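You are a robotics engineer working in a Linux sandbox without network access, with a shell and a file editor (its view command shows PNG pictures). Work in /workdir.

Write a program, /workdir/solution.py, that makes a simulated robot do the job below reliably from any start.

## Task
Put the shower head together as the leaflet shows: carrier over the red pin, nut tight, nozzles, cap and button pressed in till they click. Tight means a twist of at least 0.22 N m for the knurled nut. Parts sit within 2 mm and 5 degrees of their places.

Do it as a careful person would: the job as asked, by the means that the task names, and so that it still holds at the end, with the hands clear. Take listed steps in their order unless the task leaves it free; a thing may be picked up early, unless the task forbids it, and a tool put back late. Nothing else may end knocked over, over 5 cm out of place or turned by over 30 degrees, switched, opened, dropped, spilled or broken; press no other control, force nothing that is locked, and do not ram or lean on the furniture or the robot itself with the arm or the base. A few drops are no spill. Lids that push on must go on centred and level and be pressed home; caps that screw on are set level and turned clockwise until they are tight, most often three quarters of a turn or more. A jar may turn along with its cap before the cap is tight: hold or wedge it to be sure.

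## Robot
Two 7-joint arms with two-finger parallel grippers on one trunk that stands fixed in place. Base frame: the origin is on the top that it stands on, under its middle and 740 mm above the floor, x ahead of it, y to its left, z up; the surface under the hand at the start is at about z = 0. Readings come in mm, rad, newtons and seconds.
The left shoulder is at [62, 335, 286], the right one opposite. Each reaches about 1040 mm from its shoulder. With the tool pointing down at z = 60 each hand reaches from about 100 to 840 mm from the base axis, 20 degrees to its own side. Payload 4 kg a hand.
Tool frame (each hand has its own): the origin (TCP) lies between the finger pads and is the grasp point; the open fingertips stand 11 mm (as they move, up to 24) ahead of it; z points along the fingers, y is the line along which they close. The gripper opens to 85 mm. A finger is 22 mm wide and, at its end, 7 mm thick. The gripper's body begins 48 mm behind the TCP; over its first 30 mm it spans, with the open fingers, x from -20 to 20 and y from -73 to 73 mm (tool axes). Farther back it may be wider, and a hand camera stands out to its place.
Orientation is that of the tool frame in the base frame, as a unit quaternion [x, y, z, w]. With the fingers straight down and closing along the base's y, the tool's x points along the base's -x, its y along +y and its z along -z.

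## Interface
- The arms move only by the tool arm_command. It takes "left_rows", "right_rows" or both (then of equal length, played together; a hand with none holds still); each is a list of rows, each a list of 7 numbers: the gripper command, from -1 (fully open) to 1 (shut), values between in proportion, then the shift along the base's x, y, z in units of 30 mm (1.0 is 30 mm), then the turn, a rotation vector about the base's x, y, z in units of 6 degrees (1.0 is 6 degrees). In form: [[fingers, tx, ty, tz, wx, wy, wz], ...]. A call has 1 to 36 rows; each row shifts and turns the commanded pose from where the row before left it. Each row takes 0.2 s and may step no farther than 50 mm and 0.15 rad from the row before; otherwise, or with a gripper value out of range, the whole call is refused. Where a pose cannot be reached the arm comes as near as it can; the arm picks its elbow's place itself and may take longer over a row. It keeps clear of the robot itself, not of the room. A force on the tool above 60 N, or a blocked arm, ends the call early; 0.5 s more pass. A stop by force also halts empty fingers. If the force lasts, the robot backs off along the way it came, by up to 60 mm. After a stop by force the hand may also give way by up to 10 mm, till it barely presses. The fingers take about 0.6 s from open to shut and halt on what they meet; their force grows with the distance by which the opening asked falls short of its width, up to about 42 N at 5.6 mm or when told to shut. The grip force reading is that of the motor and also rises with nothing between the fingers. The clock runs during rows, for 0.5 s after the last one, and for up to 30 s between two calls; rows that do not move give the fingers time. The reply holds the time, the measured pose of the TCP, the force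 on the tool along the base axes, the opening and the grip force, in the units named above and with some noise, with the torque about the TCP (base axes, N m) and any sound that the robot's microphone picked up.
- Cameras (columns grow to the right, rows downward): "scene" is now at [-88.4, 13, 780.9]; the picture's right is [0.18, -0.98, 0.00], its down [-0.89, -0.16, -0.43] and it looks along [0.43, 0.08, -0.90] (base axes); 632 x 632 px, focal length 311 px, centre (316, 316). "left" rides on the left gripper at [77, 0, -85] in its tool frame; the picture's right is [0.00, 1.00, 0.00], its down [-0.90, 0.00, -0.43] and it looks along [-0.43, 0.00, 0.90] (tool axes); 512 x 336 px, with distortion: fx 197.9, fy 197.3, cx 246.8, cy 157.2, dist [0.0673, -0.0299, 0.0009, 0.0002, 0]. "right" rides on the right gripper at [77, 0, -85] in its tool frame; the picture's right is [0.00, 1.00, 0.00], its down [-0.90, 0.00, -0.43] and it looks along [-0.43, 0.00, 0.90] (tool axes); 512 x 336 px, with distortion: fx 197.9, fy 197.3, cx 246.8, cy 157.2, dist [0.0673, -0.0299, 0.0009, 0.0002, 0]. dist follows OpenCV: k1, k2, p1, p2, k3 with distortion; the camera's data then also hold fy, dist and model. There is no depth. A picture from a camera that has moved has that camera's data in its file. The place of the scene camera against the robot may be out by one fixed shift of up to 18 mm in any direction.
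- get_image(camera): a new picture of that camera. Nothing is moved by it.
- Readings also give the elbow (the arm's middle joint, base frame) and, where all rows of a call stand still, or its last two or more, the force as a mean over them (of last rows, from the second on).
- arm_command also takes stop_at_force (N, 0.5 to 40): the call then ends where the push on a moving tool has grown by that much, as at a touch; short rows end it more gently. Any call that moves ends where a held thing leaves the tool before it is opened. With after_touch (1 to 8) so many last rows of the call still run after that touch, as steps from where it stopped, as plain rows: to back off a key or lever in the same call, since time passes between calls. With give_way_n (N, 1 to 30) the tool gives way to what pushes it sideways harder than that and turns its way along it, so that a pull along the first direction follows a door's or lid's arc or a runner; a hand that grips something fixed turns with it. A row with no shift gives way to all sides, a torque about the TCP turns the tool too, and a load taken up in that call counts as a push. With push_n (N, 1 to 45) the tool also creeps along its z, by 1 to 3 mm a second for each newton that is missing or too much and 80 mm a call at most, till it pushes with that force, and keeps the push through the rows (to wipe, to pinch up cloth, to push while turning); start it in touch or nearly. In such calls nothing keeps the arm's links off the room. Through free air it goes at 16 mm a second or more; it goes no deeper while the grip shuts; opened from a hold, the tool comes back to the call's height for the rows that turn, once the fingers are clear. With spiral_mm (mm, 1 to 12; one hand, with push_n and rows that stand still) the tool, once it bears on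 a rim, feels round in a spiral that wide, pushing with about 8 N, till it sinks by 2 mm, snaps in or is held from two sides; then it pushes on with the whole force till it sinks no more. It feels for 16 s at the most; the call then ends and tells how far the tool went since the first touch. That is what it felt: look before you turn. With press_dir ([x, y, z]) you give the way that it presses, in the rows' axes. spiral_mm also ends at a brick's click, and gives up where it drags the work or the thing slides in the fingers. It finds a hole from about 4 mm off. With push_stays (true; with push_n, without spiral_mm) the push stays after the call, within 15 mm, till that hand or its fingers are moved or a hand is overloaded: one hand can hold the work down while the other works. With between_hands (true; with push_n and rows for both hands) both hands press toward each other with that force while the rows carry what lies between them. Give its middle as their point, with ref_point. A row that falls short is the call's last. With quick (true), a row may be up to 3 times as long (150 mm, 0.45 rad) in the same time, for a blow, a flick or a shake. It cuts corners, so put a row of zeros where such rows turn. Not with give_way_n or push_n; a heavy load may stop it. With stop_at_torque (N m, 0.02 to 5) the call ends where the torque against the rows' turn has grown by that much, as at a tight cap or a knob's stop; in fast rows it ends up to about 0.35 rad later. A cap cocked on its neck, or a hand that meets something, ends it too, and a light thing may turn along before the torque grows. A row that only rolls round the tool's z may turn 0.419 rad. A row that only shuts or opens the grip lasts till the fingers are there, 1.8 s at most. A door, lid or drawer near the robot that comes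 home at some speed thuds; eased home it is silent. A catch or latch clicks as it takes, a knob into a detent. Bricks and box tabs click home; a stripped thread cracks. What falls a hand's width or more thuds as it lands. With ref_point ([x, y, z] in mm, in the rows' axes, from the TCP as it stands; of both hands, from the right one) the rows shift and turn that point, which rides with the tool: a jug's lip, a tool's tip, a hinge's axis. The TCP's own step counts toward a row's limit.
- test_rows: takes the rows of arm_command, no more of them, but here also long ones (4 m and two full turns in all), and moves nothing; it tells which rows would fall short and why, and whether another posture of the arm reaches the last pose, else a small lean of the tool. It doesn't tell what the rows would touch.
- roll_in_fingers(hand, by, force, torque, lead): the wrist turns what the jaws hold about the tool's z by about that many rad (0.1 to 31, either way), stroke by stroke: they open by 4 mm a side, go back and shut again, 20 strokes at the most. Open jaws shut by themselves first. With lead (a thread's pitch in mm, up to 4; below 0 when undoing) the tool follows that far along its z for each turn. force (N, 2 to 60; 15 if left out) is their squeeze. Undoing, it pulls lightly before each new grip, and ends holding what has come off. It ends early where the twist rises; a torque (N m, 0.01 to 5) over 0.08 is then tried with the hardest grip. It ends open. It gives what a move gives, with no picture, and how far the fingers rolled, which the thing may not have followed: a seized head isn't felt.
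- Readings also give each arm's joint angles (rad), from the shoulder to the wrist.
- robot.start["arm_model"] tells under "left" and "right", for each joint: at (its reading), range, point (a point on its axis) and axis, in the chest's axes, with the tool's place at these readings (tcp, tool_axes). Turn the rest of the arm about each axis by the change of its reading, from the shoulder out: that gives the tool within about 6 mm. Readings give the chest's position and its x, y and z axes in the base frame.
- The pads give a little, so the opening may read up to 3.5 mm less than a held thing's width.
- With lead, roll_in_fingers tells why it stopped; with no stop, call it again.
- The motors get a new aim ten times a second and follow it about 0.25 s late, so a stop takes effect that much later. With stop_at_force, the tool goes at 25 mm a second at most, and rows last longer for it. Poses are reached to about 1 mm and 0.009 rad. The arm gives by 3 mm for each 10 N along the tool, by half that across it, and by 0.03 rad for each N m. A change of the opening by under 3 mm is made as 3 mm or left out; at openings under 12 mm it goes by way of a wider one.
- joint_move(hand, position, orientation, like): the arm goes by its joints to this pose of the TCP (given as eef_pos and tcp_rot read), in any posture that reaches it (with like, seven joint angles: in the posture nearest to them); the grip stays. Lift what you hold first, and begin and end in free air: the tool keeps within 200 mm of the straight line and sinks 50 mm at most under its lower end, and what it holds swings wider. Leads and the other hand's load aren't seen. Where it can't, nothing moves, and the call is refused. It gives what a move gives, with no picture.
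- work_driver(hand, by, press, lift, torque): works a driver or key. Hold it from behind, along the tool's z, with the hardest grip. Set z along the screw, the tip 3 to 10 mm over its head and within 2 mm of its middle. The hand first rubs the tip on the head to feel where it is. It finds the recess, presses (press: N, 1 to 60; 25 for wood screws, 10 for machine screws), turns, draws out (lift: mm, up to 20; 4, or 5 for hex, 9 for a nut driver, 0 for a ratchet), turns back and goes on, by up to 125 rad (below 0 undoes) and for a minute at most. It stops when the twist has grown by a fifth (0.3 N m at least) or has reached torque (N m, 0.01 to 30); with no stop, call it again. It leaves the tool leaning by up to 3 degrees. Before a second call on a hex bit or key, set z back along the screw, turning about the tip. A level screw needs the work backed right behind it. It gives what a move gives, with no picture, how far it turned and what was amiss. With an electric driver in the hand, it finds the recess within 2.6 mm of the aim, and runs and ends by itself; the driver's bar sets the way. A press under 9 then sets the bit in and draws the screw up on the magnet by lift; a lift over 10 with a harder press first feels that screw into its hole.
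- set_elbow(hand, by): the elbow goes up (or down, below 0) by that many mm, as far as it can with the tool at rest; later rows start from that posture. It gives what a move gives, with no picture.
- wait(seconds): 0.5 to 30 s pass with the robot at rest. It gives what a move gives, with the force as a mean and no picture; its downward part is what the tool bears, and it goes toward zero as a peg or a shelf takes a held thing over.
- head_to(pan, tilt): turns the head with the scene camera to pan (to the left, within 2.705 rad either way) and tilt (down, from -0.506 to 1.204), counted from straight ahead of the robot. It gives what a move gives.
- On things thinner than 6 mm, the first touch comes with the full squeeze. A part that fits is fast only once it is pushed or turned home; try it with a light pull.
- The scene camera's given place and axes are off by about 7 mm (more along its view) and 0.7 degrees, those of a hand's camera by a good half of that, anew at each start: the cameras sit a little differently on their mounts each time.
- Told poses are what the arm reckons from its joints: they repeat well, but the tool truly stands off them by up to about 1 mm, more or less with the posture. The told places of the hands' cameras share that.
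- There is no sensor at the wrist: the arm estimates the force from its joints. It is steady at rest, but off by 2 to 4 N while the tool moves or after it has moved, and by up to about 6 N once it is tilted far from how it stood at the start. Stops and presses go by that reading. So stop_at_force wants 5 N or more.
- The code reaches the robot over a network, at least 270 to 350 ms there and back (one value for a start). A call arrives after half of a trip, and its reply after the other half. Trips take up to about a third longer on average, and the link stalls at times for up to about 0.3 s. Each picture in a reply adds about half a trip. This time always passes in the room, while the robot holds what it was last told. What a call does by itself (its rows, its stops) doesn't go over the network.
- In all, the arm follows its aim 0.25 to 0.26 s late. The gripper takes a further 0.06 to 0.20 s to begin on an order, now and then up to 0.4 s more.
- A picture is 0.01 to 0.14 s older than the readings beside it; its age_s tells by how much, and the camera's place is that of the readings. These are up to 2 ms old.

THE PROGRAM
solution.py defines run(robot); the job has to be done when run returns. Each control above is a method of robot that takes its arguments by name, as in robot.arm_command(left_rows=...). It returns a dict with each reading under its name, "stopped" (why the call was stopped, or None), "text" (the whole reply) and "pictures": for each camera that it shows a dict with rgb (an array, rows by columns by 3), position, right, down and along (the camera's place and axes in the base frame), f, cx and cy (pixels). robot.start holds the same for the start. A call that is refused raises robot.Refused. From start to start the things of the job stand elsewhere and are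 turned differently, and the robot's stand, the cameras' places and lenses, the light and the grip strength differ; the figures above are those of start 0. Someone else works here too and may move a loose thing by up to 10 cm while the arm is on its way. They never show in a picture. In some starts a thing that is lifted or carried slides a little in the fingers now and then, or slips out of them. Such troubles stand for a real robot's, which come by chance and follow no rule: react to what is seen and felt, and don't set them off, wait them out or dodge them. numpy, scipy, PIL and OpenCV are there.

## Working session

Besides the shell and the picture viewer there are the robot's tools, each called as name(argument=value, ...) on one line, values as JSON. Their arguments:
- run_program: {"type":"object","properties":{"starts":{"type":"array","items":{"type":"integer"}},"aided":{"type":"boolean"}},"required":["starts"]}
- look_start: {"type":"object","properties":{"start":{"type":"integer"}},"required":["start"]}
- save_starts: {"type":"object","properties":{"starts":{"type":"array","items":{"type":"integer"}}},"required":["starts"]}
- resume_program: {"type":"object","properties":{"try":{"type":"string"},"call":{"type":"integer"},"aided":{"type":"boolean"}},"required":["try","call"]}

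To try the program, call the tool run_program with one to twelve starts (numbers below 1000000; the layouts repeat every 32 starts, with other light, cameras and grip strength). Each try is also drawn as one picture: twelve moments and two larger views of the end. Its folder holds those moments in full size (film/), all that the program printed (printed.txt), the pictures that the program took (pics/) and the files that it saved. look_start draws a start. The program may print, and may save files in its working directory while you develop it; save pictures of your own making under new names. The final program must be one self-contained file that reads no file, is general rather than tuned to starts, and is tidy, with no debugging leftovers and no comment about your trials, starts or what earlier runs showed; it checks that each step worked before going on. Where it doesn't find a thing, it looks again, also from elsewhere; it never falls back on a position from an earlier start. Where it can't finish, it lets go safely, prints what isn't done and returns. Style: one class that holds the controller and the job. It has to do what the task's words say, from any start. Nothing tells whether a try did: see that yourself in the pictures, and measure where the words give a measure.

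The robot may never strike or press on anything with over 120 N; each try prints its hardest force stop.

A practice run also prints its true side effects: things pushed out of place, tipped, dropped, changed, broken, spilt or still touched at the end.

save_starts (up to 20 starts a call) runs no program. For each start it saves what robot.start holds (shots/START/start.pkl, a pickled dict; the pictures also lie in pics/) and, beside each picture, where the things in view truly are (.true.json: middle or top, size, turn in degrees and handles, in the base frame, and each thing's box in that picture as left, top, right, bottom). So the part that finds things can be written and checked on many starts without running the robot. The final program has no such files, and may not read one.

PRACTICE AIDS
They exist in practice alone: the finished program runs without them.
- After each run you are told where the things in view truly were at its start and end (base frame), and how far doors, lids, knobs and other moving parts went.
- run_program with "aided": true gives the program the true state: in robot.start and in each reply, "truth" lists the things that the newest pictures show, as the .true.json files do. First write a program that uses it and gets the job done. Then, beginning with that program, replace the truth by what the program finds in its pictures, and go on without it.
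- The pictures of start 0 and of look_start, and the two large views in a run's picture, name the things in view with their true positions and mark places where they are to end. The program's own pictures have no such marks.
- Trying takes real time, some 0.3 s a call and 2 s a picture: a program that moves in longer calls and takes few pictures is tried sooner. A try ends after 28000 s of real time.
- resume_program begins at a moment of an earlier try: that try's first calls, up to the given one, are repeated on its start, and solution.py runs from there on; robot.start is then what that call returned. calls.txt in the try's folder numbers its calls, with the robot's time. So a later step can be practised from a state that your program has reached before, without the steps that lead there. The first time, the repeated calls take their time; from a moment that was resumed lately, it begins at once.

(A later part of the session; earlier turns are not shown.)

```bash
cd /workdir && sed -n 1010,1340p solution.py
```

```text
            return False
        self.aim[self.hand] = target if self.is_at(target) else self.tool()
        return True

    def travel(self, target):
        """Goes by the joints to a pose, in an arc over the work; tells whether it got there."""
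        goal, points = posture(self.hand, target), hand_points(self.opening[self.hand])
        if goal is None:
            return False
        if self.held:
            points = np.vstack([points, transform(self.hold, outer_points(self.held))])
        blocks = [LOOSE_PARTS, *self.fixtures]
        blocks += [block(body, 0, 0, 90, radius=75) for body in self.body.values()]
        for _ in range(5):
            start = np.array(self.reading('joint angles'))
            rise = rise_between(self.hand, start, goal, points, blocks)
            if not rise and self.swing(target, goal):
                return self.is_at(target)
            top = summit(start, goal, max(rise, 0.12))
            if not any(self.swing(tool_at(self.hand, angles), angles)
                       for angles in (top, (start + top) / 2)) or self.state['stopped']:
                break
        return False

    def set_fingers(self, opening):
        if opening != self.opening[self.hand]:
            self.opening[self.hand] = opening
            self.play([np.zeros(6)])

    def rise(self):
        """Lifts the tool straight out of the work, then back to the height for travel."""
        if self.tool()[2, 3] < HOVER - 5:
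            hover = hover_over(self.aim[self.hand])
            self.lift(25, stride=9)
            if hover[2, 3] > self.aim[self.hand][2, 3] + 1:
                self.move(hover)

    def park(self):
        """Takes the working hand up and aside; tells whether it got there."""
        self.rise()
        high = pose((500, SHOULDERS[self.hand][1], 600), tilt=40) @ DOWN
        if norm(self.tool()[:3, 3] - high[:3, 3]) < 10 or self.travel(high):
            return True
        self.lift(200)
        return self.travel(high)

    def use(self, hand):
        if hand != self.hand and not self.park():
            raise RuntimeError(f'the {self.hand} arm cannot get out of the way')
        self.hand = hand

    # ------------------------------------------------------------------------------ looking

    def look(self, camera=None):
        camera = camera or self.hand
        picture = self.robot.get_image(camera=camera)['pictures'][camera]
        view = make_view(picture, self.mount[camera])
        if camera == self.hand:
            hide_fingers(view, self.tool(), self.reading('gripper_width'))
        return view

    def look_at(self, spot, offsets, back):
        """Pictures of a spot by a hand's camera, from that far beside it and back from it."""
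        points, blocks = hand_points(FULL_OPENING), self.obstacles()
        hands = sorted(SHOULDERS, key=lambda hand: hand != self.hand)
        for tilt, turn, hand in product((0, 20, 40, 55), (0, 45, -45, 90, -90, 140, -140), hands):
            frame = pose((*spot[:2], 0), heading(hand, spot) + turn)
            tools = [hover_over(frame @ pose((-x, y, 0), 0, tilt) @ DOWN @ pose((0, 0, -back)))
                     for x, y in offsets]
            tools = [tool for tool in tools if pose_cost(hand, [tool], points, blocks) < 40]
            if len(tools) > len(offsets) / 2:
                self.use(hand)
                self.set_fingers(FULL_OPENING)
                return [self.look() for tool in tools if self.travel(tool)]
        return []

    def look_across(self, spot):
        """Up to two pictures of a spot from low down, which show a part's profile."""
        points, blocks, views = hand_points(FULL_OPENING), self.obstacles(), []
        for turn in (0, 75, -75, 140, -140):
            tool = pose(spot, heading(self.hand, spot) + turn, 40) @ DOWN @ pose((0, 0, -100))
            way = [tool, raised(tool, 25), hover_over(tool)]
            if (len(views) < 2 and pose_cost(self.hand, way, points, blocks) < 12
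                    and self.travel(way[2]) and self.move(tool)):
                views.append(self.look())
            self.rise()
        return views

    def take_stock(self, view, centre=None, reach=None):
        """Brings the list of loose parts up to date with a picture; gives those seen in it."""
        if centre is None:
            centre, reach = view.camera[:3, 3], 1.15 * view.camera[2, 3]
        names = {step.name for step in self.remaining}
        seen = [thing for thing in detect_parts(view, centre, reach, names)
                if clearance(thing.pose[None, :3, 3], self.fixtures + ROBOT_BLOCKS) > 0
                and not any(thing.name == other.name and distance(thing.pose, other.pose) < 20
                            for other in self.absent)]

        def outdated(thing):
            part = PARTS[thing.name]
            spots = transform(thing.pose, loop(part.radius * 0.9, part.band[2]))
            gone = (shows(labels_at(view, spots), TABLE).mean() > 0.9
                    and norm(thing.pose[:2, 3] - centre[:2]) < reach - 25)
            return gone or any(distance(thing.pose, other.pose) < 22
                               or thing.name == other.name and 'nozzle' not in thing.name
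                               and thing.name != 'cap' for other in seen)

        self.things = [thing for thing in self.things if not outdated(thing)] + seen
        return seen

    def survey(self):
        """Finds the body, calibrates the cameras on it, then finds the leaflet and the parts."""
        for self.hand in SHOULDERS:
            self.aim[self.hand] = self.tool()
            self.lift(max(380 - self.tool()[2, 3], 0))
        for self.hand in SHOULDERS:
            self.park()
        scene, rough = self.find_body()
        views = [self.calibrate('right', rough), self.calibrate('left', self.body['right'])]
        body = self.body['left']
        error = body[:3, 3] - detect_body(scene, body[:3, 3], 80)[0][:3, 3]
        self.mount['scene'][:3] = error @ scene.camera[:3, :3]
        scene = scene._replace(camera=scene.camera @ nudge(self.mount['scene']))
        self.leaflet, _ = match_pattern(scene, leaflet_pattern(), body @ pose((265, 0, 0)),
                                        (70, 250), 18)
        self.fixtures = body_blocks(body) + leaflet_blocks(self.leaflet)
        self.nooks = [*transform(body, lattice((0, 140), 0, 20)),
                      *transform(self.leaflet, lattice(-70, (-150, 0, 150), 0))]
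        self.take_stock(scene, body[:3, 3], 650)
        for view in views:
            self.take_stock(view)

    def find_body(self):
        for pan in (None, 0.0, 0.6, -0.6):
            if pan is not None:
                self.call('head_to', pan=pan, tilt=1.0)
            scene = self.look('scene')
            body, fit = detect_body(scene, (500, 0), 500)
            if fit > 0.6:
                return scene, body
        raise RuntimeError('the body was not found')

    def calibrate(self, hand, rough):
        """Measures a hand camera's mount and the body's pose from views all round the body."""
        self.use(hand)
        self.set_fingers(FULL_OPENING)
        centre, ahead = rough[:3, 3], heading(hand, rough[:3, 3])
        views, guesses = [], []
        for turn, back, side, z in ((0, 35, 0, 215), (-130, 40, 0, 125), (-65, 10, 30, 150),
                                    (0, 45, 0, 115), (65, 10, -30, 150), (130, 40, 0, 125)):
            if self.travel(pose(centre, ahead + turn) @ pose((-back, side, z)) @ DOWN):
                views.append(self.look())
                guesses.append(detect_body(views[-1], centre, 60))
                centre = max(guesses, key=lambda guess: guess[1])[0][:3, 3]
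        if len(views) < 4:
            raise RuntimeError(f'the {hand} hand cannot look at the body')
        body = max(guesses, key=lambda guess: guess[1])[0]
        body[:3, 3] = np.median([guess[0][:3, 3] for guess in guesses], axis=0)
        body = turn_to_pin(views, body)

        def scene(numbers):
            frame = body @ pose((*numbers[6:8], 0), numbers[8])
            return [(view._replace(camera=view.camera @ nudge(numbers)), frame) for view in views]

        numbers, quality = fit_edges(scene, BODY_OUTLINE, [(70, 40)],
                                     np.array([8, 8, 8, 1, 1, 1, 8, 8, 3.0]),
                                     (10, 7, 5, 3, 2, 1.5))
        if quality < 0.5:
            raise RuntimeError(f'the {hand} camera cannot be calibrated on the body')
        self.mount[hand] = numbers[:6]
        view, self.body[hand] = scene(numbers)[0]
        return view

    def known(self, name):
        return [thing for thing in self.things if thing.name == name]

    def forget(self, thing):
        self.things = [other for other in self.things if other is not thing]

    def note(self, thing):
        """Enters a part in the list, instead of what was thought to lie in its place."""
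        self.things = [other for other in self.things
                       if norm(middle_of(other) - middle_of(thing)) > 12] + [thing]
        return thing

    def find(self, name):
        """A loose part of that name. Where one is missing, looks for it from further places."""
        wanted = sum(step.name == name for step in self.remaining) if name in self.upset else 1
        if len(self.known(name)) < wanted:
            for _ in self.search(name):
                if len(self.known(name)) >= wanted:
                    break
        if not self.known(name):
            raise RuntimeError(f'no {name} was found')
        return max(self.known(name),
                   key=lambda thing: thing.score - distance(thing.pose, self.tool()) / 2000)

    def search(self, name):
        """Looks for a part in one place after another, and yields after each."""
        def scan(spot):
            for view in self.look_at(spot, [(30, 0)], 280):
                self.take_stock(view)

        body = self.body[self.hand]
        fell_at = [self.upset[name]] if name in self.upset else []
        for spot in fell_at:
            yield scan(spot)
            if not self.absent:
                yield self.inspect(name, [spot, *self.nooks[:2]], 105, least_fit=0.6)
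        self.park()
        yield self.take_stock(self.look('scene'), body[:3, 3], 650)
        for y, x in product((-250, 0, 250, -450, 450), (80, -120)):
            yield scan(transform(body, (x, y, 0)))
        spots = [*fell_at, *self.nooks, *map(middle_of, self.absent + self.things)]
        self.upset[name] = spots[0]
        yield self.inspect(name, spots, 105)

    def inspect(self, name, spots, reach, before=None, least_fit=0.42):
        """Finds how a part lies near one of the spots, on the table or on other things."""
        self.forget(before)
        others = self.fitted + [other for other in self.things if other.name in (name, *DISCS)]
        seat = Thing(name, self.seat(self.hand, self.remaining[0]), 0)
        sheet = block(self.leaflet, 510, 0, 2000, half=(500, 215))
        setting = Setting(sum(map(part_blocks, others), [sheet, *self.fixtures, *self.ring_rest]),
                          middle_of(seat), [other for other in others if other.name == name],
                          self.misjudged + self.absent)
        thing = Thing(name, None, least_fit, reach < 50)
        for index, spot in enumerate(spots):
            if thing.score < 0.8 and all(norm((spot - other)[:2]) > 40 for other in spots[:index]):
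                views = self.look_at(spot, [(77, 0), (30, 90), (-40, 0), (30, -90)], 60)
                frame, fit = find_lie(views, name, spot, reach, setting) if views else (None, 0)
                thing = thing._replace(pose=frame, score=fit) if fit > thing.score else thing
        if thing.pose is None:
            return None
        if thing.inspected and name not in DISCS:
            views += self.look_across(middle_of(thing))
            thing = thing._replace(pose=find_lie(views, name, middle_of(thing), 10, setting)[0])
        axis = thing.pose[:3, 2]
        if before is not None and max(abs(axis[2]), abs(before.pose[2, 2])) < 0.3:
            thing = turned_over(thing) if axis @ before.pose[:3, 2] < 0 else thing
        elif not PARTS[name].profile and axis[2] < 0:
            thing = turned_over(thing)
        return self.note(thing._replace(score=thing.score + 2))

    # ------------------------------------------------------------------------------ planning

    def obstacles(self, but=None):
        things = [thing for thing in self.things + self.fitted if thing is not but]
        return sum(map(part_blocks, things), self.fixtures + self.ring_rest + ROBOT_BLOCKS)

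    def seat(self, hand, step, yaw=0):
        carrier = self.carrier if step.on_carrier else pose()
        return self.body[hand] @ carrier @ pose(step.place, yaw)

    def plan_seat(self, hand, step, hold):
        """The cost and the pose of the handiest way to set a held part in its place."""
        body = self.body[hand]
        blocks = leaflet_blocks(self.leaflet) + ROBOT_BLOCKS
        if step.name == 'ring':
            blocks = blocks + [block(body, *PIN, 56, radius=12)]
        points = hand_points(PARTS[step.name].width + 4)
        options = []
        for seat in (self.seat(hand, step, yaw) for yaw in step.yaws):
            tool = seat @ inv(hold)
            options.append((pose_cost(hand, [tool, hover_over(tool)], points, blocks), seat))
        return min(options, key=lambda option: option[0])

    def best_grip(self, thing, step, grips, barred):
        """The best hand and one of the grips, unlike the barred ones; None if none is possible."""
        blocks, least, best = self.obstacles(but=thing), np.inf, None
        for (penalty, grip), hand in product(sorted(grips, key=lambda pair: pair[0]), SHOULDERS):
            if penalty > least:
                break
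            way = [grip.tool, raised(grip.tool, 22), hover_over(grip.tool)]
            way += [viewpoint(grip.tool)] * stands(thing)
            turn = norm(turn_between(self.tool(), grip.tool))
            cost = (penalty + pose_cost(hand, way, hand_points(grip.opening), blocks)
                    + (min(turn / 10, 2) if hand == self.hand else 6)
                    + 150 * sum(hand == other and norm(turn_between(tool, grip.tool)) < 20
                                for other, tool in barred))
            if cost < least and (not grip.final
                                 or self.plan_seat(hand, step, grip.hold)[0] < np.inf):
                least, best = cost, (hand, grip)
        return best

    def plan_grip(self, thing, step, barred):
        """The hand and the grip for a part; off its middle only where there is no other room."""
        for tilts, shifts in ((TILTS, (0,)), (TILTS[:5], (-8, 8))):
            best = self.best_grip(thing, step, grips_for(thing, tilts, shifts), barred)
            if best:
                return best
        self.forget(thing)
        self.misjudged.append(thing)
        raise RuntimeError(f'the {thing.name} cannot be reached')

    def free_spots(self, radius):
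        """Places on the bare table, each with a penalty for being cramped or awkward to reach."""
        scene, blocks = self.look('scene'), self.obstacles()
        area = np.vstack([loop(10, 0), loop(radius + 25, 0)])
        spots = lattice(np.arange(-240, 241, 30), np.arange(-420, 421, 30), 0)
        for spot in transform(self.body[self.hand], spots):
            gap = clearance(spot[None], blocks) - radius
            awkward = abs(norm((spot - SHOULDERS[self.hand])[:2]) - 490)
            bare = shows(labels_at(scene, area + spot), TABLE).mean() > 0.98
            if gap > 20 and awkward < 190 and bare:
                yield spot, max(60 - gap, 0) / 2 + max(awkward - 50, 0) / 8

    def plan_rests(self):
        """Tool poses that set the held part on the table, with the part's pose; the best first."""
        name, part = self.held, PARTS[self.held]
        blocks, points, options = self.obstacles(), hand_points(part.width + 13), []
        own_yaw = yaw_of(inv(self.hold)) if len(part.holes) else 0
        for (spot, cramped), (tilt, penalty), turn in product(
                self.free_spots(part.radius), rests_for(name, self.hold, (-39, 69)).items(),
                (0, -25, 25, -60, 60, -90, 90, 120, -120, 180)):
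            yaw = heading(self.hand, spot) + turn - own_yaw
            tool = on_table(name, spot, yaw, tilt) @ inv(self.hold)
            tool = raised(tool, max(-transform(tool, hand_points(part.width))[:, 2].min(), 0))
            cost = (pose_cost(self.hand, [raised(tool, 1.5), hover_over(tool)], points, blocks)
                    + cramped + penalty + distance(tool, self.tool()) / 100
                    + norm(turn_between(self.tool(), tool)) / 20)
            if cost < np.inf:
                options.append((cost, tool, on_table(name, spot, yaw, tilt * (abs(tilt) > 40))))
        return [option[1:] for option in sorted(options, key=lambda option: option[0])]

    # ------------------------------------------------------------------------------ handling

    def approach(self, step, barred):
        """Finds a part, looks at it closely and brings the open fingers over it."""
        thing, measured = self.find(step.name), False
        if step.name in self.upset and not thing.inspected:
```

```bash
cd /workdir && sed -n 1340,1640p solution.py
```

```text
        if step.name in self.upset and not thing.inspected:
            thing = self.inspect(step.name, [middle_of(thing)], 35, thing) or self.miss(thing)
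        for _ in range(8):
            hand, grip = self.plan_grip(thing, step, barred)
            place = viewpoint(grip.tool) if stands(thing) else hover_over(grip.tool)
            there = measured and hand == self.hand and self.is_near(place, 30)
            self.use(hand)
            self.set_fingers(grip.opening)
            if there or self.travel(place):
                if stands(thing) and not there:
                    thing, measured = self.measure(thing), True
                    continue
                if self.move(hover_over(grip.tool)) and self.move(raised(grip.tool, 22), stride=25):
                    if not (grip.final and self.stands_on_its_head(thing)):
                        return thing, grip
                    thing = self.note(turned_over(thing))
                    self.rise()
                    continue
            barred.append((hand, grip.tool))
            self.rise()
        raise RuntimeError(f'the hand did not get to the {step.name}')

    def miss(self, thing):
        """Gives up a place where a part was thought to be."""
        self.forget(thing)
        self.absent.append(thing)
        raise RuntimeError(f'the {thing.name} is not where it was seen')

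    def measure(self, thing):
        """The standing part as the hand's camera now shows it."""
        name, view = thing.name, self.look()
        seen = [other for other in self.take_stock(view) if other.name == name]
        self.forget(thing)
        if thing.inspected and colour_share(view, name, thing.pose, TABLE) < 0.5:
            seen = [thing]
        if not seen:
            self.miss(thing)
        nearest = min(seen, key=lambda other: distance(other.pose, thing.pose))
        frame, quality = locate(view, name, nearest.pose)
        if quality < (0.6 if name in DISCS else 0.35) and name not in self.upset:
            self.upset[name] = middle_of(nearest)
            raise RuntimeError(f'the {name} does not seem to stand flat')
        if frame[2, 3] > 1 and not self.ring_rest:
            rest, _ = match_pattern(view, rest_pattern(), raised(frame, -REST_HEIGHT), (1, 1), 90)
            self.ring_rest = rest_blocks(rest)
            self.nooks.append(rest[:3, 3])
        return self.note(nearest._replace(pose=frame))

    def stands_on_its_head(self, thing):
        """Looks closely at a standing part: whether a fall has left its plain end on top."""
        if thing.name not in MARKS:
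            return False
        view, key = self.look(), (self.hand, thing.name)
        if colour_share(view, thing.name, thing.pose, TABLE) > 0.5:
            raise RuntimeError(f'the {thing.name} has moved')
        mark = marking(view, thing.name, locate(view, thing.name, thing.pose)[0])
        if thing.name not in self.upset:
            self.marks[key] = mark
            return False
        return mark < np.sqrt(PLAIN * self.marks.get(key, MARKS[thing.name][2]))

    def pick(self, step, barred):
        """Grips a part and lifts it; tells whether it can go to its place in this grip."""
        part = PARTS[step.name]
        thing, grip = self.approach(step, barred)
        thing = self.note(thing._replace(score=2.0, inspected=False))
        if not self.move(grip.tool, stop_at_force=14):
            if self.tool()[2, 3] > grip.tool[2, 3] + 2:
                barred.append((self.hand, grip.tool))
                self.misjudged.append(thing)
                raise RuntimeError(f'the fingers met something beside the {step.name}')
            self.lift(1.5)
        self.set_fingers(0)
        width = self.reading('gripper_width')
        least, most = ((part.width - 3.5, part.width + 2.5) if stands(thing)
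                       else (min(part.width, part.height) / 2, grip.opening - 2.5))
        if not least < width < most:
            self.set_fingers(grip.opening)
            if stands(thing) and width > 10:
                self.miss(thing)
            barred.append((self.hand, grip.tool))
            self.misjudged.append(thing)
            raise RuntimeError(f'the fingers did not get the {step.name}')
        self.forget(thing)
        self.held, self.misjudged, self.absent = step.name, [], []
        offset = grip.tool[:3, :3].T @ (grip.tool - self.tool())[:3, 3]
        self.hold = pose(offset * (1, 0, 1)) @ grip.hold
        self.rise()
        return grip.final

    def measure_hold(self):
        """Measures how the ring, the carrier or the spray face lies in the fingers."""
        part, view, tool = PARTS[self.held], self.look(), self.tool()
        frame, quality = fit_held(view, self.held, tool, self.hold)
        if quality < 0.5:
            raise RuntimeError(f'the {self.held} does not lie well in the fingers')
        self.hold = frame

    def release(self, margin):
        """Opens the fingers by a margin."""
        self.held = None
        self.set_fingers(self.reading('gripper_width') + margin)

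    def put_down(self):
        """Sets the held part on a free piece of table, as nearly upright as its grip allows."""
        for tool, rest in self.plan_rests()[:20]:
            if self.travel(hover_over(tool)):
                self.move(raised(tool, 25))
                self.move(raised(tool, 8), stride=10)
                self.move(raised(tool, -0.3), stop_at_force=10)
                self.note(Thing(self.held, rest, 2.0))
                self.release(13)
                return self.rise()
        self.move(raised(self.aim[self.hand], -underside(self.held, self.tool() @ self.hold)),
                  stop_at_force=10)
        self.upset[self.held] = (self.tool() @ self.hold)[:3, 3]
        self.release(13)
        self.rise()

    def height_over(self, seat):
        return (self.tool() @ self.hold)[2, 3] - seat[2, 3]

    def insert(self, step):
        """Carries the held part over its place, sets it in and lets go of it."""
        for measured in (False, True) if step.name in DISCS else (True,):
            cost, seat = self.plan_seat(self.hand, step, self.hold)
            target = seat @ inv(self.hold)
            go_to = self.move if self.is_near(target, 40) else self.travel
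            if cost == np.inf or not go_to(hover_over(target)):
                raise RuntimeError(f'the hand cannot bring the {step.name} to its place')
            if not measured:
                self.measure_hold()
        if not (self.move(raised(target, step.entry + 9))
                and self.move(raised(target, step.entry + 3), stride=8)):
            raise RuntimeError(f'the {step.name} met something over its place')
        self.clicked = False
        if step.name == 'ring':
            lowest = transform(target, hand_points(PARTS['ring'].width))[:, 2].min()
            self.move(raised(target, COLLAR_TOP - lowest), stride=4)
        elif step.name == 'nut':
            self.screw_on(seat)
        else:
            self.set_in(step, seat)
            if step.name in DISCS:
                self.square_up(step, seat)
        if self.held:
            self.release(6.5)
        try:
            if step.clicks and not (self.clicked or self.press(step, seat)):
                raise RuntimeError(f'the {step.name} did not click')
            self.rise()
            if not step.clicks and step.name != 'nut':
                self.check_seat(step, seat)
        except RuntimeError:
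            self.upset[step.name] = seat[:3, 3]
            raise
        self.fitted.append(Thing(step.name, seat, 0))

    def set_in(self, step, seat):
        """Lowers the held part into its place, feeling for the hole if it meets a rim."""
        def inside(leeway=0.0):
            greatest = step.entry - 2.5 if step.clicks else 1.5
            return self.clicked or self.height_over(seat) < greatest + leeway

        pressed_later = step.name in ('cap', 'button')
        self.move(raised(seat @ inv(self.hold), 1.2 if pressed_later else -0.5), stop_at_force=11)
        if not inside():
            self.push(12, spiral_mm=3)
            in_a_hole = 'it sank' in (self.state['stopped'] or '')
            if not inside(SLIDE if in_a_hole else 0):
                raise RuntimeError(f'the {step.name} did not go into its place')
        if step.clicks and not pressed_later and not self.clicked:
            self.push(25)
            self.lift(0.5)

    def square_up(self, step, seat):
        """Turns a seated carrier or spray face back if it has turned in the fingers."""
        part = PARTS[step.name]
        frame, quality = fit_pose(self.look(), np.vstack([part.rim, part.holes]), seat,
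                                  (2, 2, 0, 0, 0, 3), part.hubs)
        error = yaw_of(inv(seat) @ frame)
        if quality > 0.6 and 1.3 < abs(error) < 6:
            back = seat @ pose((0, 0, 0.3), -error) @ inv(seat)
            self.move(back @ self.tool(), stop_at_force=10)

    def press(self, step, seat):
        """Presses a part home with the shut fingertips; tells whether it clicked."""
        height = PARTS[step.name].height + fingertip(0)
        top = pose(seat[:3, 3] + (0, 0, height), yaw_of(self.tool())) @ DOWN
        self.lift(top[2, 3] + step.entry + 6 - self.tool()[2, 3], stride=9)
        self.set_fingers(0)
        self.move(raised(top, step.entry + 3))
        self.move(top, stop_at_force=11)
        for force in (28, 42):
            if not self.clicked and self.tool()[2, 3] > top[2, 3] - 2:
                self.push(force)
        return self.clicked

    def secure(self):
        """Presses the push fits again if one of them was heard to come loose."""
        for step, thing in zip(STEPS, self.fitted):
            above = pose((*thing.pose[:2, 3], HOVER + 10), heading(self.hand, thing.pose[:3, 3]))
            if self.popped and step.clicks and self.travel(above @ DOWN):
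                self.clicked = False
                self.popped -= self.press(step, thing.pose)
                self.rise()

    def roll(self, by, **options):
        """Turns the nut in the fingers, following its thread; gives the angle (rad)."""
        self.call('roll_in_fingers', hand=self.hand, by=by, force=30,
                  lead=THREAD_PITCH if by > 0 else -THREAD_PITCH, **options)
        self.opening[self.hand], self.aim[self.hand] = self.reading('gripper_width'), self.tool()
        return self.state['fingers rolled']

    def screw_on(self, seat):
        """Sets the nut on the stud and turns it till it is tight; takes it off if it binds."""
        self.lift(-4.5, stop_at_force=10)
        self.held, turned = None, 0
        for _ in range(3):
            turned += self.roll(30, torque=NUT_TORQUE)
            if 'twist' in (self.state['stopped'] or ''):
                if turned > LEAST_NUT_TURN:
                    return
                break
        self.upset['nut'] = seat[:3, 3]
        for _ in range(3):
            self.roll(-30)
            if self.reading('gripper_width') < PARTS['nut'].width + 2:
                self.held, self.opening[self.hand] = 'nut', 0
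                break
        raise RuntimeError('the nut did not get tight')

    def check_seat(self, step, seat):
        """Looks whether a part that gives no sign of its own has stayed in its place."""
        part, view = PARTS[step.name], self.look()
        spread = (2, 2, 1.5, 1.5, 1.5, 3) if step.name in DISCS else (2, 2, 0, 0, 0, 0)
        outline = np.vstack([part.rim, *part.holes])
        frame, quality = fit_pose(view, outline, seat, spread, part.hubs,
                                  (4, 2.5, 1.5) if step.name in DISCS else (2, 1.5))
        share = colour_share(view, step.name, frame, part.colour)
        if (min(quality, share) < (0.55 if step.name in DISCS else 0.3)
                or norm(frame[:3, 3] - seat[:3, 3]) > 3.5):
            raise RuntimeError(f'the {step.name} does not lie in its place')
        if step.name == 'carrier':
            frame, _ = fit_pose(view, outline, seat, (2, 2, 0, 0, 0, 3), part.hubs)
            self.carrier = inv(self.body[self.hand]) @ frame

    def recover(self):
        """Gets the hand free after a mishap, with what it holds set down."""
        for _ in range(2):
            try:
                self.rise()
                if self.held:
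                    self.upset.setdefault(self.held, self.tool()[:3, 3])
                    self.put_down()
                return
            except (RuntimeError, self.robot.Refused) as trouble:
                print(f'While getting free: {trouble}')

    def do_step(self, step):
        barred, troubles = [], 0
        for _ in range(24):
            try:
                self.secure()
                if self.pick(step, barred):
                    return self.insert(step)
                self.put_down()
                barred.clear()
            except (RuntimeError, self.robot.Refused) as trouble:
                print(f'{step.name}: {trouble}')
                self.recover()
                troubles += 1
                if troubles == 8:
                    break
        raise RuntimeError(f'the {step.name} could not be fitted')

    def run(self):
        try:
            self.survey()
            while self.remaining:
                self.do_step(self.remaining[0])
                self.remaining.pop(0)
            self.secure()
            print('A push fit may be loose.' if self.popped else 'The shower head is put together.')
        except (RuntimeError, self.robot.Refused) as trouble:
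            print(f'Stopped: {trouble}. Not done:', ', '.join(step.name for step in self.remaining))
        if not self.park():
            print(f'The {self.hand} arm could not be moved out of the way.')


def run(robot):
    ShowerHeadJob(robot).run()
```

run_program(starts=[16,17,18,19,20,21])

```text
start 16: the program ran to its end; ended at 852 s after 379 calls; force stops 0; side effects: none; picture: runs/042_start16/film.png
truly, at the start (base frame, mm): water filter middle [299.0, -126.0, 10.0], turned -20.0 degrees; flow limiter middle [293.0, -169.0, 7.0], turned 146.0 degrees; sealing ring middle [287.0, 183.0, 15.0], turned -70.0 degrees; nozzle carrier middle [82.0, 185.0, 11.0], turned -179.0 degrees; spray face middle [311.0, 393.0, 14.0], turned -134.0 degrees; rain nozzle middle [387.0, -215.0, 9.0], turned 34.0 degrees; jet nozzle middle [457.0, -111.0, 9.0], turned 161.0 degrees; rain nozzle middle [427.0, -69.0, 9.0], turned 35.0 degrees; jet nozzle middle [345.0, -143.0, 9.0], turned 134.0 degrees; rain nozzle middle [223.0, -172.0, 9.0], turned -48.0 degrees; jet nozzle middle [256.0, -317.0, 9.0], turned -22.0 degrees; knurled nut middle [424.0, -267.0, 6.0], turned -7.0 degrees; trim cap middle [52.0, -95.0, 7.0], turned -122.0 degrees; mode button middle [223.0, -216.0, 8.0], turned -87.0 degrees; leaflet middle [623.0, -52.0, 133.0], turned -82.0 degrees; ring rest middle [287.0, 183.0, 6.0], turned -70.0 degrees
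truly, at the end (base frame, mm): spray face middle [265.0, 1.0, 54.0], turned -90.0 degrees; rain nozzle middle [266.0, -39.0, 58.0], turned 152.0 degrees; jet nozzle middle [265.0, 41.0, 58.0], turned -141.0 degrees; rain nozzle middle [231.0, 21.0, 58.0], turned -23.0 degrees; jet nozzle middle [231.0, -19.0, 58.0], turned 73.0 degrees; rain nozzle middle [300.0, 21.0, 58.0], turned -100.0 degrees; jet nozzle middle [300.0, -19.0, 58.0], turned -83.0 degrees; knurled nut middle [265.0, 0.0, 74.0], turned -6.0 degrees; trim cap middle [265.0, 0.0, 81.0], turned -120.0 degrees; mode button middle [383.0, 0.0, 41.0], turned -70.0 degrees
rain nozzle: the rain nozzle has moved
The shower head is put together.

start 17: the program ran to its end; ended at 727 s after 357 calls; force stops 0; side effects: none; picture: runs/042_start17/film.png
truly, at the start (base frame, mm): water filter middle [444.0, -45.0, 10.0], turned 79.0 degrees; flow limiter middle [302.0, -20.0, 7.0], turned 81.0 degrees; sealing ring middle [769.0, -96.0, 15.0], turned -178.0 degrees; nozzle carrier middle [791.0, 127.0, 11.0], turned 133.0 degrees; spray face middle [944.0, -116.0, 14.0], turned 26.0 degrees; rain nozzle middle [446.0, 219.0, 9.0], turned -142.0 degrees; jet nozzle middle [373.0, -45.0, 9.0], turned -68.0 degrees; rain nozzle middle [245.0, -56.0, 9.0], turned 13.0 degrees; jet nozzle middle [600.0, 199.0, 9.0], turned -40.0 degrees; rain nozzle middle [450.0, 56.0, 9.0], turned 150.0 degrees; jet nozzle middle [450.0, 116.0, 9.0], turned 5.0 degrees; knurled nut middle [254.0, 48.0, 6.0], turned -113.0 degrees; trim cap middle [503.0, -144.0, 7.0], turned -47.0 degrees; mode button middle [344.0, 99.0, 8.0], turned -155.0 degrees; leaflet middle [553.0, -299.0, 133.0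], turned -177.0 degrees
truly, at the end (base frame, mm): spray face middle [601.0, 35.0, 54.0], turned 60.0 degrees; rain nozzle middle [620.0, 70.0, 58.0], turned 158.0 degrees; jet nozzle middle [580.0, 1.0, 58.0], turned -128.0 degrees; rain nozzle middle [560.0, 35.0, 58.0], turned -48.0 degrees; jet nozzle middle [580.0, 70.0, 58.0], turned 81.0 degrees; rain nozzle middle [620.0, 1.0, 58.0], turned 150.0 degrees; jet nozzle middle [640.0, 35.0, 58.0], turned 6.0 degrees; knurled nut middle [600.0, 35.0, 74.0], turned -170.0 degrees; trim cap middle [600.0, 35.0, 82.0], turned -62.0 degrees; mode button middle [600.0, -83.0, 40.0], turned -154.0 degrees
filter: the filter has moved
filter: the filter is not where it was seen
The shower head is put together.

start 18: the program ran to its end; ended at 422 s after 199 calls; force stops 0; side effects: none; picture: runs/042_start18/film.png
truly, at the start (base frame, mm): water filter middle [503.0, 188.0, 10.0], turned 124.0 degrees; flow limiter middle [467.0, -64.0, 7.0], turned 79.0 degrees; sealing ring middle [795.0, -74.0, 15.0], turned 172.0 degrees; nozzle carrier middle [783.0, 138.0, 11.0], turned 75.0 degrees; spray face middle [974.0, 177.0, 14.0], turned 59.0 degrees; rain nozzle middle [241.0, 99.0, 9.0], turned -168.0 degrees; jet nozzle middle [318.0, -90.0, 9.0], turned -88.0 degrees; rain nozzle middle [359.0, -225.0, 9.0], turned 23.0 degrees; jet nozzle middle [488.0, -115.0, 9.0], turned 156.0 degrees; rain nozzle middle [659.0, -142.0, 9.0], turned 91.0 degrees; jet nozzle middle [465.0, 8.0, 9.0], turned -119.0 degrees; knurled nut middle [163.0, -53.0, 6.0], turned -73.0 degrees; trim cap middle [427.0, 99.0, 7.0], turned 8.0 degrees; mode button middle [394.0, -136.0, 8.0], turned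 23.0 degrees; leaflet middle [703.0, -311.0, 133.0], turned 167.0 degrees
truly, at the end (base frame, mm): water filter middle [600.0, 1.0, 26.0], turned 51.0 degrees; flow limiter middle [599.0, 1.0, 38.0], turned 80.0 degrees; sealing ring middle [305.0, 217.0, 3.0], turned -127.0 degrees; nozzle carrier middle [783.0, 138.0, 11.0], turned 75.0 degrees; spray face middle [974.0, 177.0, 14.0], turned 59.0 degrees; rain nozzle middle [241.0, 99.0, 9.0], turned -168.0 degrees; jet nozzle middle [318.0, -90.0, 9.0], turned -88.0 degrees; rain nozzle middle [359.0, -225.0, 9.0], turned 23.0 degrees; jet nozzle middle [488.0, -115.0, 9.0], turned 156.0 degrees; rain nozzle middle [659.0, -142.0, 9.0], turned 91.0 degrees; jet nozzle middle [465.0, 8.0, 9.0], turned -119.0 degrees; knurled nut middle [163.0, -53.0, 6.0], turned -73.0 degrees; trim cap middle [427.0, 99.0, 7.0], turned 8.0 degrees; mode button middle [394.0, -136.0, 8.0], turned 23.0 degrees
ring: the fingers did not get the ring
ring: the fingers did not get the ring
ring: the fingers did not get the ring
ring: the fingers did not get the ring
ring: the fingers did not get the ring
ring: it slipped out of the fingers
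ring: the fingers did not get the ring
ring: it slipped out of the fingers
Stopped: the ring could not be fitted. Not done: ring, carrier, rain nozzle, rain nozzle, rain nozzle, jet nozzle, jet nozzle, jet nozzle, spray face, nut, cap, button

start 19: the program ran to its end; ended at 813 s after 381 calls; force stops 0; side effects: none; picture: runs/042_start19/film.png
truly, at the start (base frame, mm): water filter middle [388.0, -93.0, 10.0], turned 86.0 degrees; flow limiter middle [230.0, -169.0, 7.0], turned -176.0 degrees; sealing ring middle [462.0, 220.0, 15.0], turned -67.0 degrees; nozzle carrier middle [211.0, 228.0, 11.0], turned -30.0 degrees; spray face middle [511.0, 405.0, 14.0], turned -171.0 degrees; rain nozzle middle [489.0, -66.0, 9.0], turned -153.0 degrees; jet nozzle middle [313.0, -59.0, 9.0], turned 4.0 degrees; rain nozzle middle [203.0, -87.0, 9.0], turned 80.0 degrees; jet nozzle middle [453.0, -13.0, 9.0], turned 0.0 degrees; rain nozzle middle [322.0, -265.0, 9.0], turned -27.0 degrees; jet nozzle middle [144.0, -39.0, 9.0], turned -135.0 degrees; knurled nut middle [507.0, -161.0, 6.0], turned 136.0 degrees; trim cap middle [370.0, -213.0, 7.0], turned -126.0 degrees; mode button middle [406.0, -29.0, 8.0], turned -41.0 degrees; leaflet middle [687.0, 21.0, 133.0], turned -96.0 degrees; ring rest middle [462.0, 220.0, 6.0], turned -67.0 degrees
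truly, at the end (base frame, mm): nozzle carrier middle [314.0, 50.0, 57.0], turned -90.0 degrees; spray face middle [314.0, 51.0, 54.0], turned 150.0 degrees; rain nozzle middle [349.0, 70.0, 58.0], turned -79.0 degrees; jet nozzle middle [314.0, 90.0, 58.0], turned -84.0 degrees; rain nozzle middle [280.0, 70.0, 58.0], turned 21.0 degrees; jet nozzle middle [279.0, 30.0, 58.0], turned 44.0 degrees; rain nozzle middle [314.0, 10.0, 58.0], turned -86.0 degrees; jet nozzle middle [349.0, 30.0, 58.0], turned -152.0 degrees; knurled nut middle [315.0, 50.0, 74.0], turned -135.0 degrees; trim cap middle [315.0, 50.0, 81.0], turned -111.0 degrees; mode button middle [433.0, 50.0, 40.0], turned -40.0 degrees
carrier: the fingers did not get the carrier
The shower head is put together.

start 20: the program ran to its end; ended at 665 s after 326 calls; force stops 0; side effects: none; picture: runs/042_start20/film.png
truly, at the start (base frame, mm): water filter middle [410.0, 28.0, 10.0], turned -48.0 degrees; flow limiter middle [407.0, -17.0, 7.0], turned 26.0 degrees; sealing ring middle [803.0, -56.0, 15.0], turned -149.0 degrees; nozzle carrier middle [633.0, 239.0, 11.0], turned 165.0 degrees; spray face middle [821.0, 167.0, 14.0], turned -90.0 degrees; rain nozzle middle [209.0, 72.0, 9.0], turned -75.0 degrees; jet nozzle middle [482.0, -24.0, 9.0], turned 48.0 degrees; rain nozzle middle [389.0, 105.0, 9.0], turned 84.0 degrees; jet nozzle middle [466.0, 158.0, 9.0], turned -18.0 degrees; rain nozzle middle [330.0, 277.0, 9.0], turned 62.0 degrees; jet nozzle middle [433.0, 249.0, 9.0], turned -31.0 degrees; knurled nut middle [407.0, -132.0, 6.0], turned 131.0 degrees; trim cap middle [285.0, -46.0, 7.0], turned 24.0 degrees; mode button middle [458.0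, 61.0, 8.0], turned 113.0 degrees; leaflet middle [736.0, -277.0, 133.0], turned 179.0 degrees
truly, at the end (base frame, mm): spray face middle [599.0, 36.0, 54.0], turned -60.0 degrees; rain nozzle middle [560.0, 35.0, 58.0], turned -135.0 degrees; rain nozzle middle [620.0, 1.0, 58.0], turned 113.0 degrees; jet nozzle middle [580.0, 70.0, 58.0], turned 103.0 degrees; rain nozzle middle [620.0, 70.0, 58.0], turned 3.0 degrees; jet nozzle middle [580.0, 1.0, 58.0], turned -89.0 degrees; knurled nut middle [600.0, 35.0, 74.0], turned 77.0 degrees; trim cap middle [600.0, 35.0, 81.0], turned 53.0 degrees; mode button middle [600.0, -83.0, 41.0], turned 114.0 degrees
The shower head is put together.

start 21: the program ran to its end; ended at 1110 s after 493 calls; force stops 0; side effects: none; picture: runs/042_start21/film.png
truly, at the start (base frame, mm): water filter middle [310.0, -48.0, 10.0], turned 30.0 degrees; flow limiter middle [440.0, 187.0, 7.0], turned 24.0 degrees; sealing ring middle [771.0, -74.0, 15.0], turned -176.0 degrees; nozzle carrier middle [752.0, 134.0, 11.0], turned 49.0 degrees; spray face middle [997.0, 44.0, 14.0], turned 164.0 degrees; rain nozzle middle [399.0, 17.0, 9.0], turned -96.0 degrees; jet nozzle middle [392.0, -149.0, 9.0], turned -61.0 degrees; rain nozzle middle [567.0, 228.0, 9.0], turned -135.0 degrees; jet nozzle middle [497.0, 158.0, 9.0], turned 167.0 degrees; rain nozzle middle [671.0, -89.0, 9.0], turned 63.0 degrees; jet nozzle middle [338.0, -202.0, 9.0], turned 23.0 degrees; knurled nut middle [276.0, 87.0, 6.0], turned -69.0 degrees; trim cap middle [419.0, 128.0, 7.0], turned 2.0 degrees; mode button middle [403.0, -43.0, 8.0], turned -112.0 degrees; leaflet middle [688.0, -284.0, 133.0], turned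 179.0 degrees; ring rest middle [771.0, -74.0, 6.0], turned -176.0 degrees
truly, at the end (base frame, mm): spray face middle [599.0, 35.0, 54.0], turned -180.0 degrees; rain nozzle middle [619.0, 69.0, 58.0], turned -154.0 degrees; jet nozzle middle [579.0, 69.0, 58.0], turned 15.0 degrees; rain nozzle middle [560.0, 34.0, 58.0], turned 150.0 degrees; jet nozzle middle [640.0, 35.0, 58.0], turned 168.0 degrees; rain nozzle middle [620.0, 0.0, 58.0], turned 78.0 degrees; jet nozzle middle [580.0, 0.0, 58.0], turned -40.0 degrees; knurled nut middle [600.0, 35.0, 74.0], turned -140.0 degrees; trim cap middle [600.0, 35.0, 81.0], turned 3.0 degrees; mode button middle [600.0, -83.0, 41.0], turned -112.0 degrees
filter: it slipped out of the fingers
The shower head is put together.
```

View /workdir/runs/042_start18/film.png

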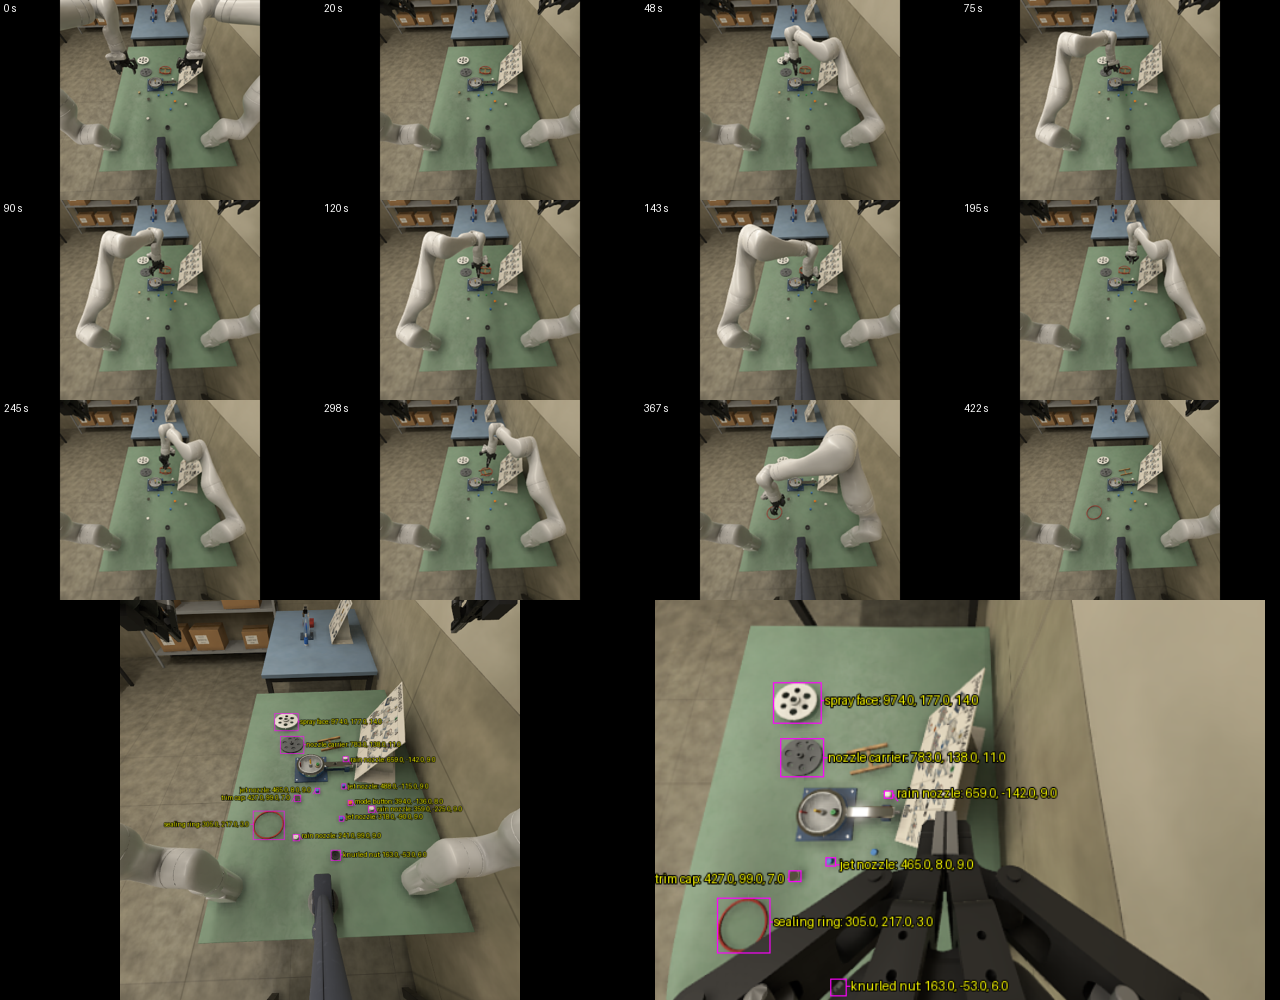

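```bash
cd /workdir && ls runs/042_start18 runs/042_start18/pics | head -150 | tr '\n' ' '; echo; sed -n 55,200p runs/042_start18/calls.txt | cut -c1-190
```

```text
runs/042_start18: calls.txt film film.png pics printed.txt solution.py  runs/042_start18/pics: 000_left.json 000_left.png 000_right.json 000_right.png 000_scene.json 000_scene.png 007_scene.json 007_scene.png 009_right.json 009_right.png 012_right.json 012_right.png 015_right.json 015_right.png 018_right.json 018_right.png 021_right.json 021_right.png 024_right.json 024_right.png 029_left.json 029_left.png 032_left.json 032_left.png 035_left.json 035_left.png 038_left.json 038_left.png 041_left.json 041_left.png 044_left.json 044_left.png 048_left.json 048_left.png 051_left.json 051_left.png 066_left.json 066_left.png 069_left.json 069_left.png 087_left.json 087_left.png 092_right.json 092_right.png 103_right.json 103_right.png 113_right.json 113_right.png 116_right.json 116_right.png 126_right.json 126_right.png 128_right.json 128_right.png 139_right.json 139_right.png 143_right.json 143_right.png 153_right.json 153_right.png 155_right.json 155_right.png 166_right.json 166_right.png 168_right.json 168_right.png 170_right.json 170_right.png 172_right.json 172_right.png 174_right.json 174_right.png 184_scene.json 184_scene.png 195_right.json 195_right.png 197_right.json 197_right.png 199_right.json 199_right.png 201_right.json 201_right.png 204_right.json 204_right.png 215_right.json 215_right.png 217_right.json 217_right.png 219_right.json 219_right.png 221_right.json 221_right.png 225_right.json 225_right.png 
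55 138.4 s arm_command
56 139.8 s arm_command
57 141.2 s arm_command
58 142.6 s arm_command
59 144.5 s joint_move
60 145.7 s arm_command
61 146.7 s arm_command
62 147.8 s arm_command
63 159.3 s arm_command
64 160.5 s arm_command
65 161.9 s arm_command
66 163.1 s arm_command
67 163.4 s get_image
68 167.8 s joint_move
69 169.4 s arm_command
70 173.5 s joint_move
71 173.9 s get_image
72 176.0 s arm_command
73 177.6 s arm_command
74 179.2 s arm_command
75 180.6 s arm_command
76 182.0 s arm_command
77 183.4 s arm_command
78 184.8 s arm_command
79 195.1 s joint_move
80 195.4 s get_image
81 197.2 s arm_command
82 198.6 s arm_command
83 200.4 s arm_command
84 201.6 s arm_command
85 203.0 s arm_command
86 204.4 s arm_command
87 206.1 s arm_command
88 216.5 s joint_move
89 216.8 s get_image
90 223.8 s joint_move
91 224.1 s get_image
92 226.0 s arm_command
93 227.6 s arm_command
94 229.3 s arm_command
95 230.7 s arm_command
96 232.1 s arm_command
97 233.5 s arm_command
98 234.9 s arm_command
99 244.5 s joint_move
100 244.8 s get_image
101 249.8 s joint_move
102 250.1 s get_image
103 252.2 s arm_command
104 253.9 s arm_command
105 255.6 s arm_command
106 257.1 s arm_command
107 258.3 s arm_command
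108 259.7 s arm_command
109 261.3 s arm_command
110 263.2 s arm_command
111 268.2 s joint_move
112 268.6 s get_image
113 270.4 s arm_command
114 278.4 s joint_move
115 278.7 s get_image
116 280.4 s arm_command
117 282.0 s arm_command
118 283.8 s arm_command
119 285.2 s arm_command
120 286.5 s arm_command
121 287.9 s arm_command
122 289.2 s arm_command
123 297.8 s joint_move
124 298.1 s get_image
125 300.0 s joint_move
126 300.3 s get_image
127 302.0 s arm_command
128 303.6 s arm_command
129 305.3 s arm_command
130 306.5 s arm_command
131 307.7 s arm_command
132 309.1 s arm_command
133 310.4 s arm_command
134 312.0 s arm_command
135 315.7 s joint_move
136 316.0 s get_image
137 318.6 s joint_move
138 318.9 s get_image
139 320.8 s joint_move
140 321.1 s get_image
141 323.3 s joint_move
142 323.6 s get_image
143 325.8 s joint_move
144 326.1 s get_image
145 330.2 s arm_command
146 337.1 s joint_move
147 338.1 s arm_command
148 339.7 s arm_command
149 341.3 s arm_command
150 342.8 s arm_command
151 344.2 s arm_command
152 345.6 s arm_command
153 346.0 s get_image
154 350.1 s joint_move
155 351.6 s arm_command
156 352.8 s arm_command
157 353.9 s arm_command
158 355.1 s arm_command
159 356.5 s arm_command
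160 357.9 s arm_command
161 359.5 s arm_command
162 366.6 s joint_move
163 366.9 s get_image
164 368.8 s joint_move
165 369.1 s get_image
166 371.2 s joint_move
167 371.5 s get_image
168 373.7 s joint_move
169 374.0 s get_image
170 377.9 s arm_command
171 379.3 s joint_move
172 379.6 s get_image
173 381.5 s arm_command
174 383.1 s arm_command
175 384.8 s arm_command
176 386.2 s arm_command
177 387.6 s arm_command
178 389.0 s arm_command
179 390.4 s arm_command
180 392.0 s arm_command
181 393.8 s joint_move
182 394.1 s get_image
183 396.0 s joint_move
184 396.3 s get_image
185 398.4 s joint_move
186 398.7 s get_image
187 400.8 s joint_move
188 401.1 s get_image
189 405.5 s arm_command
190 407.1 s joint_move
191 407.4 s get_image
192 409.3 s arm_command
193 410.9 s arm_command
194 412.5 s arm_command
195 413.9 s arm_command
196 415.3 s arm_command
197 416.7 s arm_command
198 417.9 s arm_command
199 422.0 s joint_move
```

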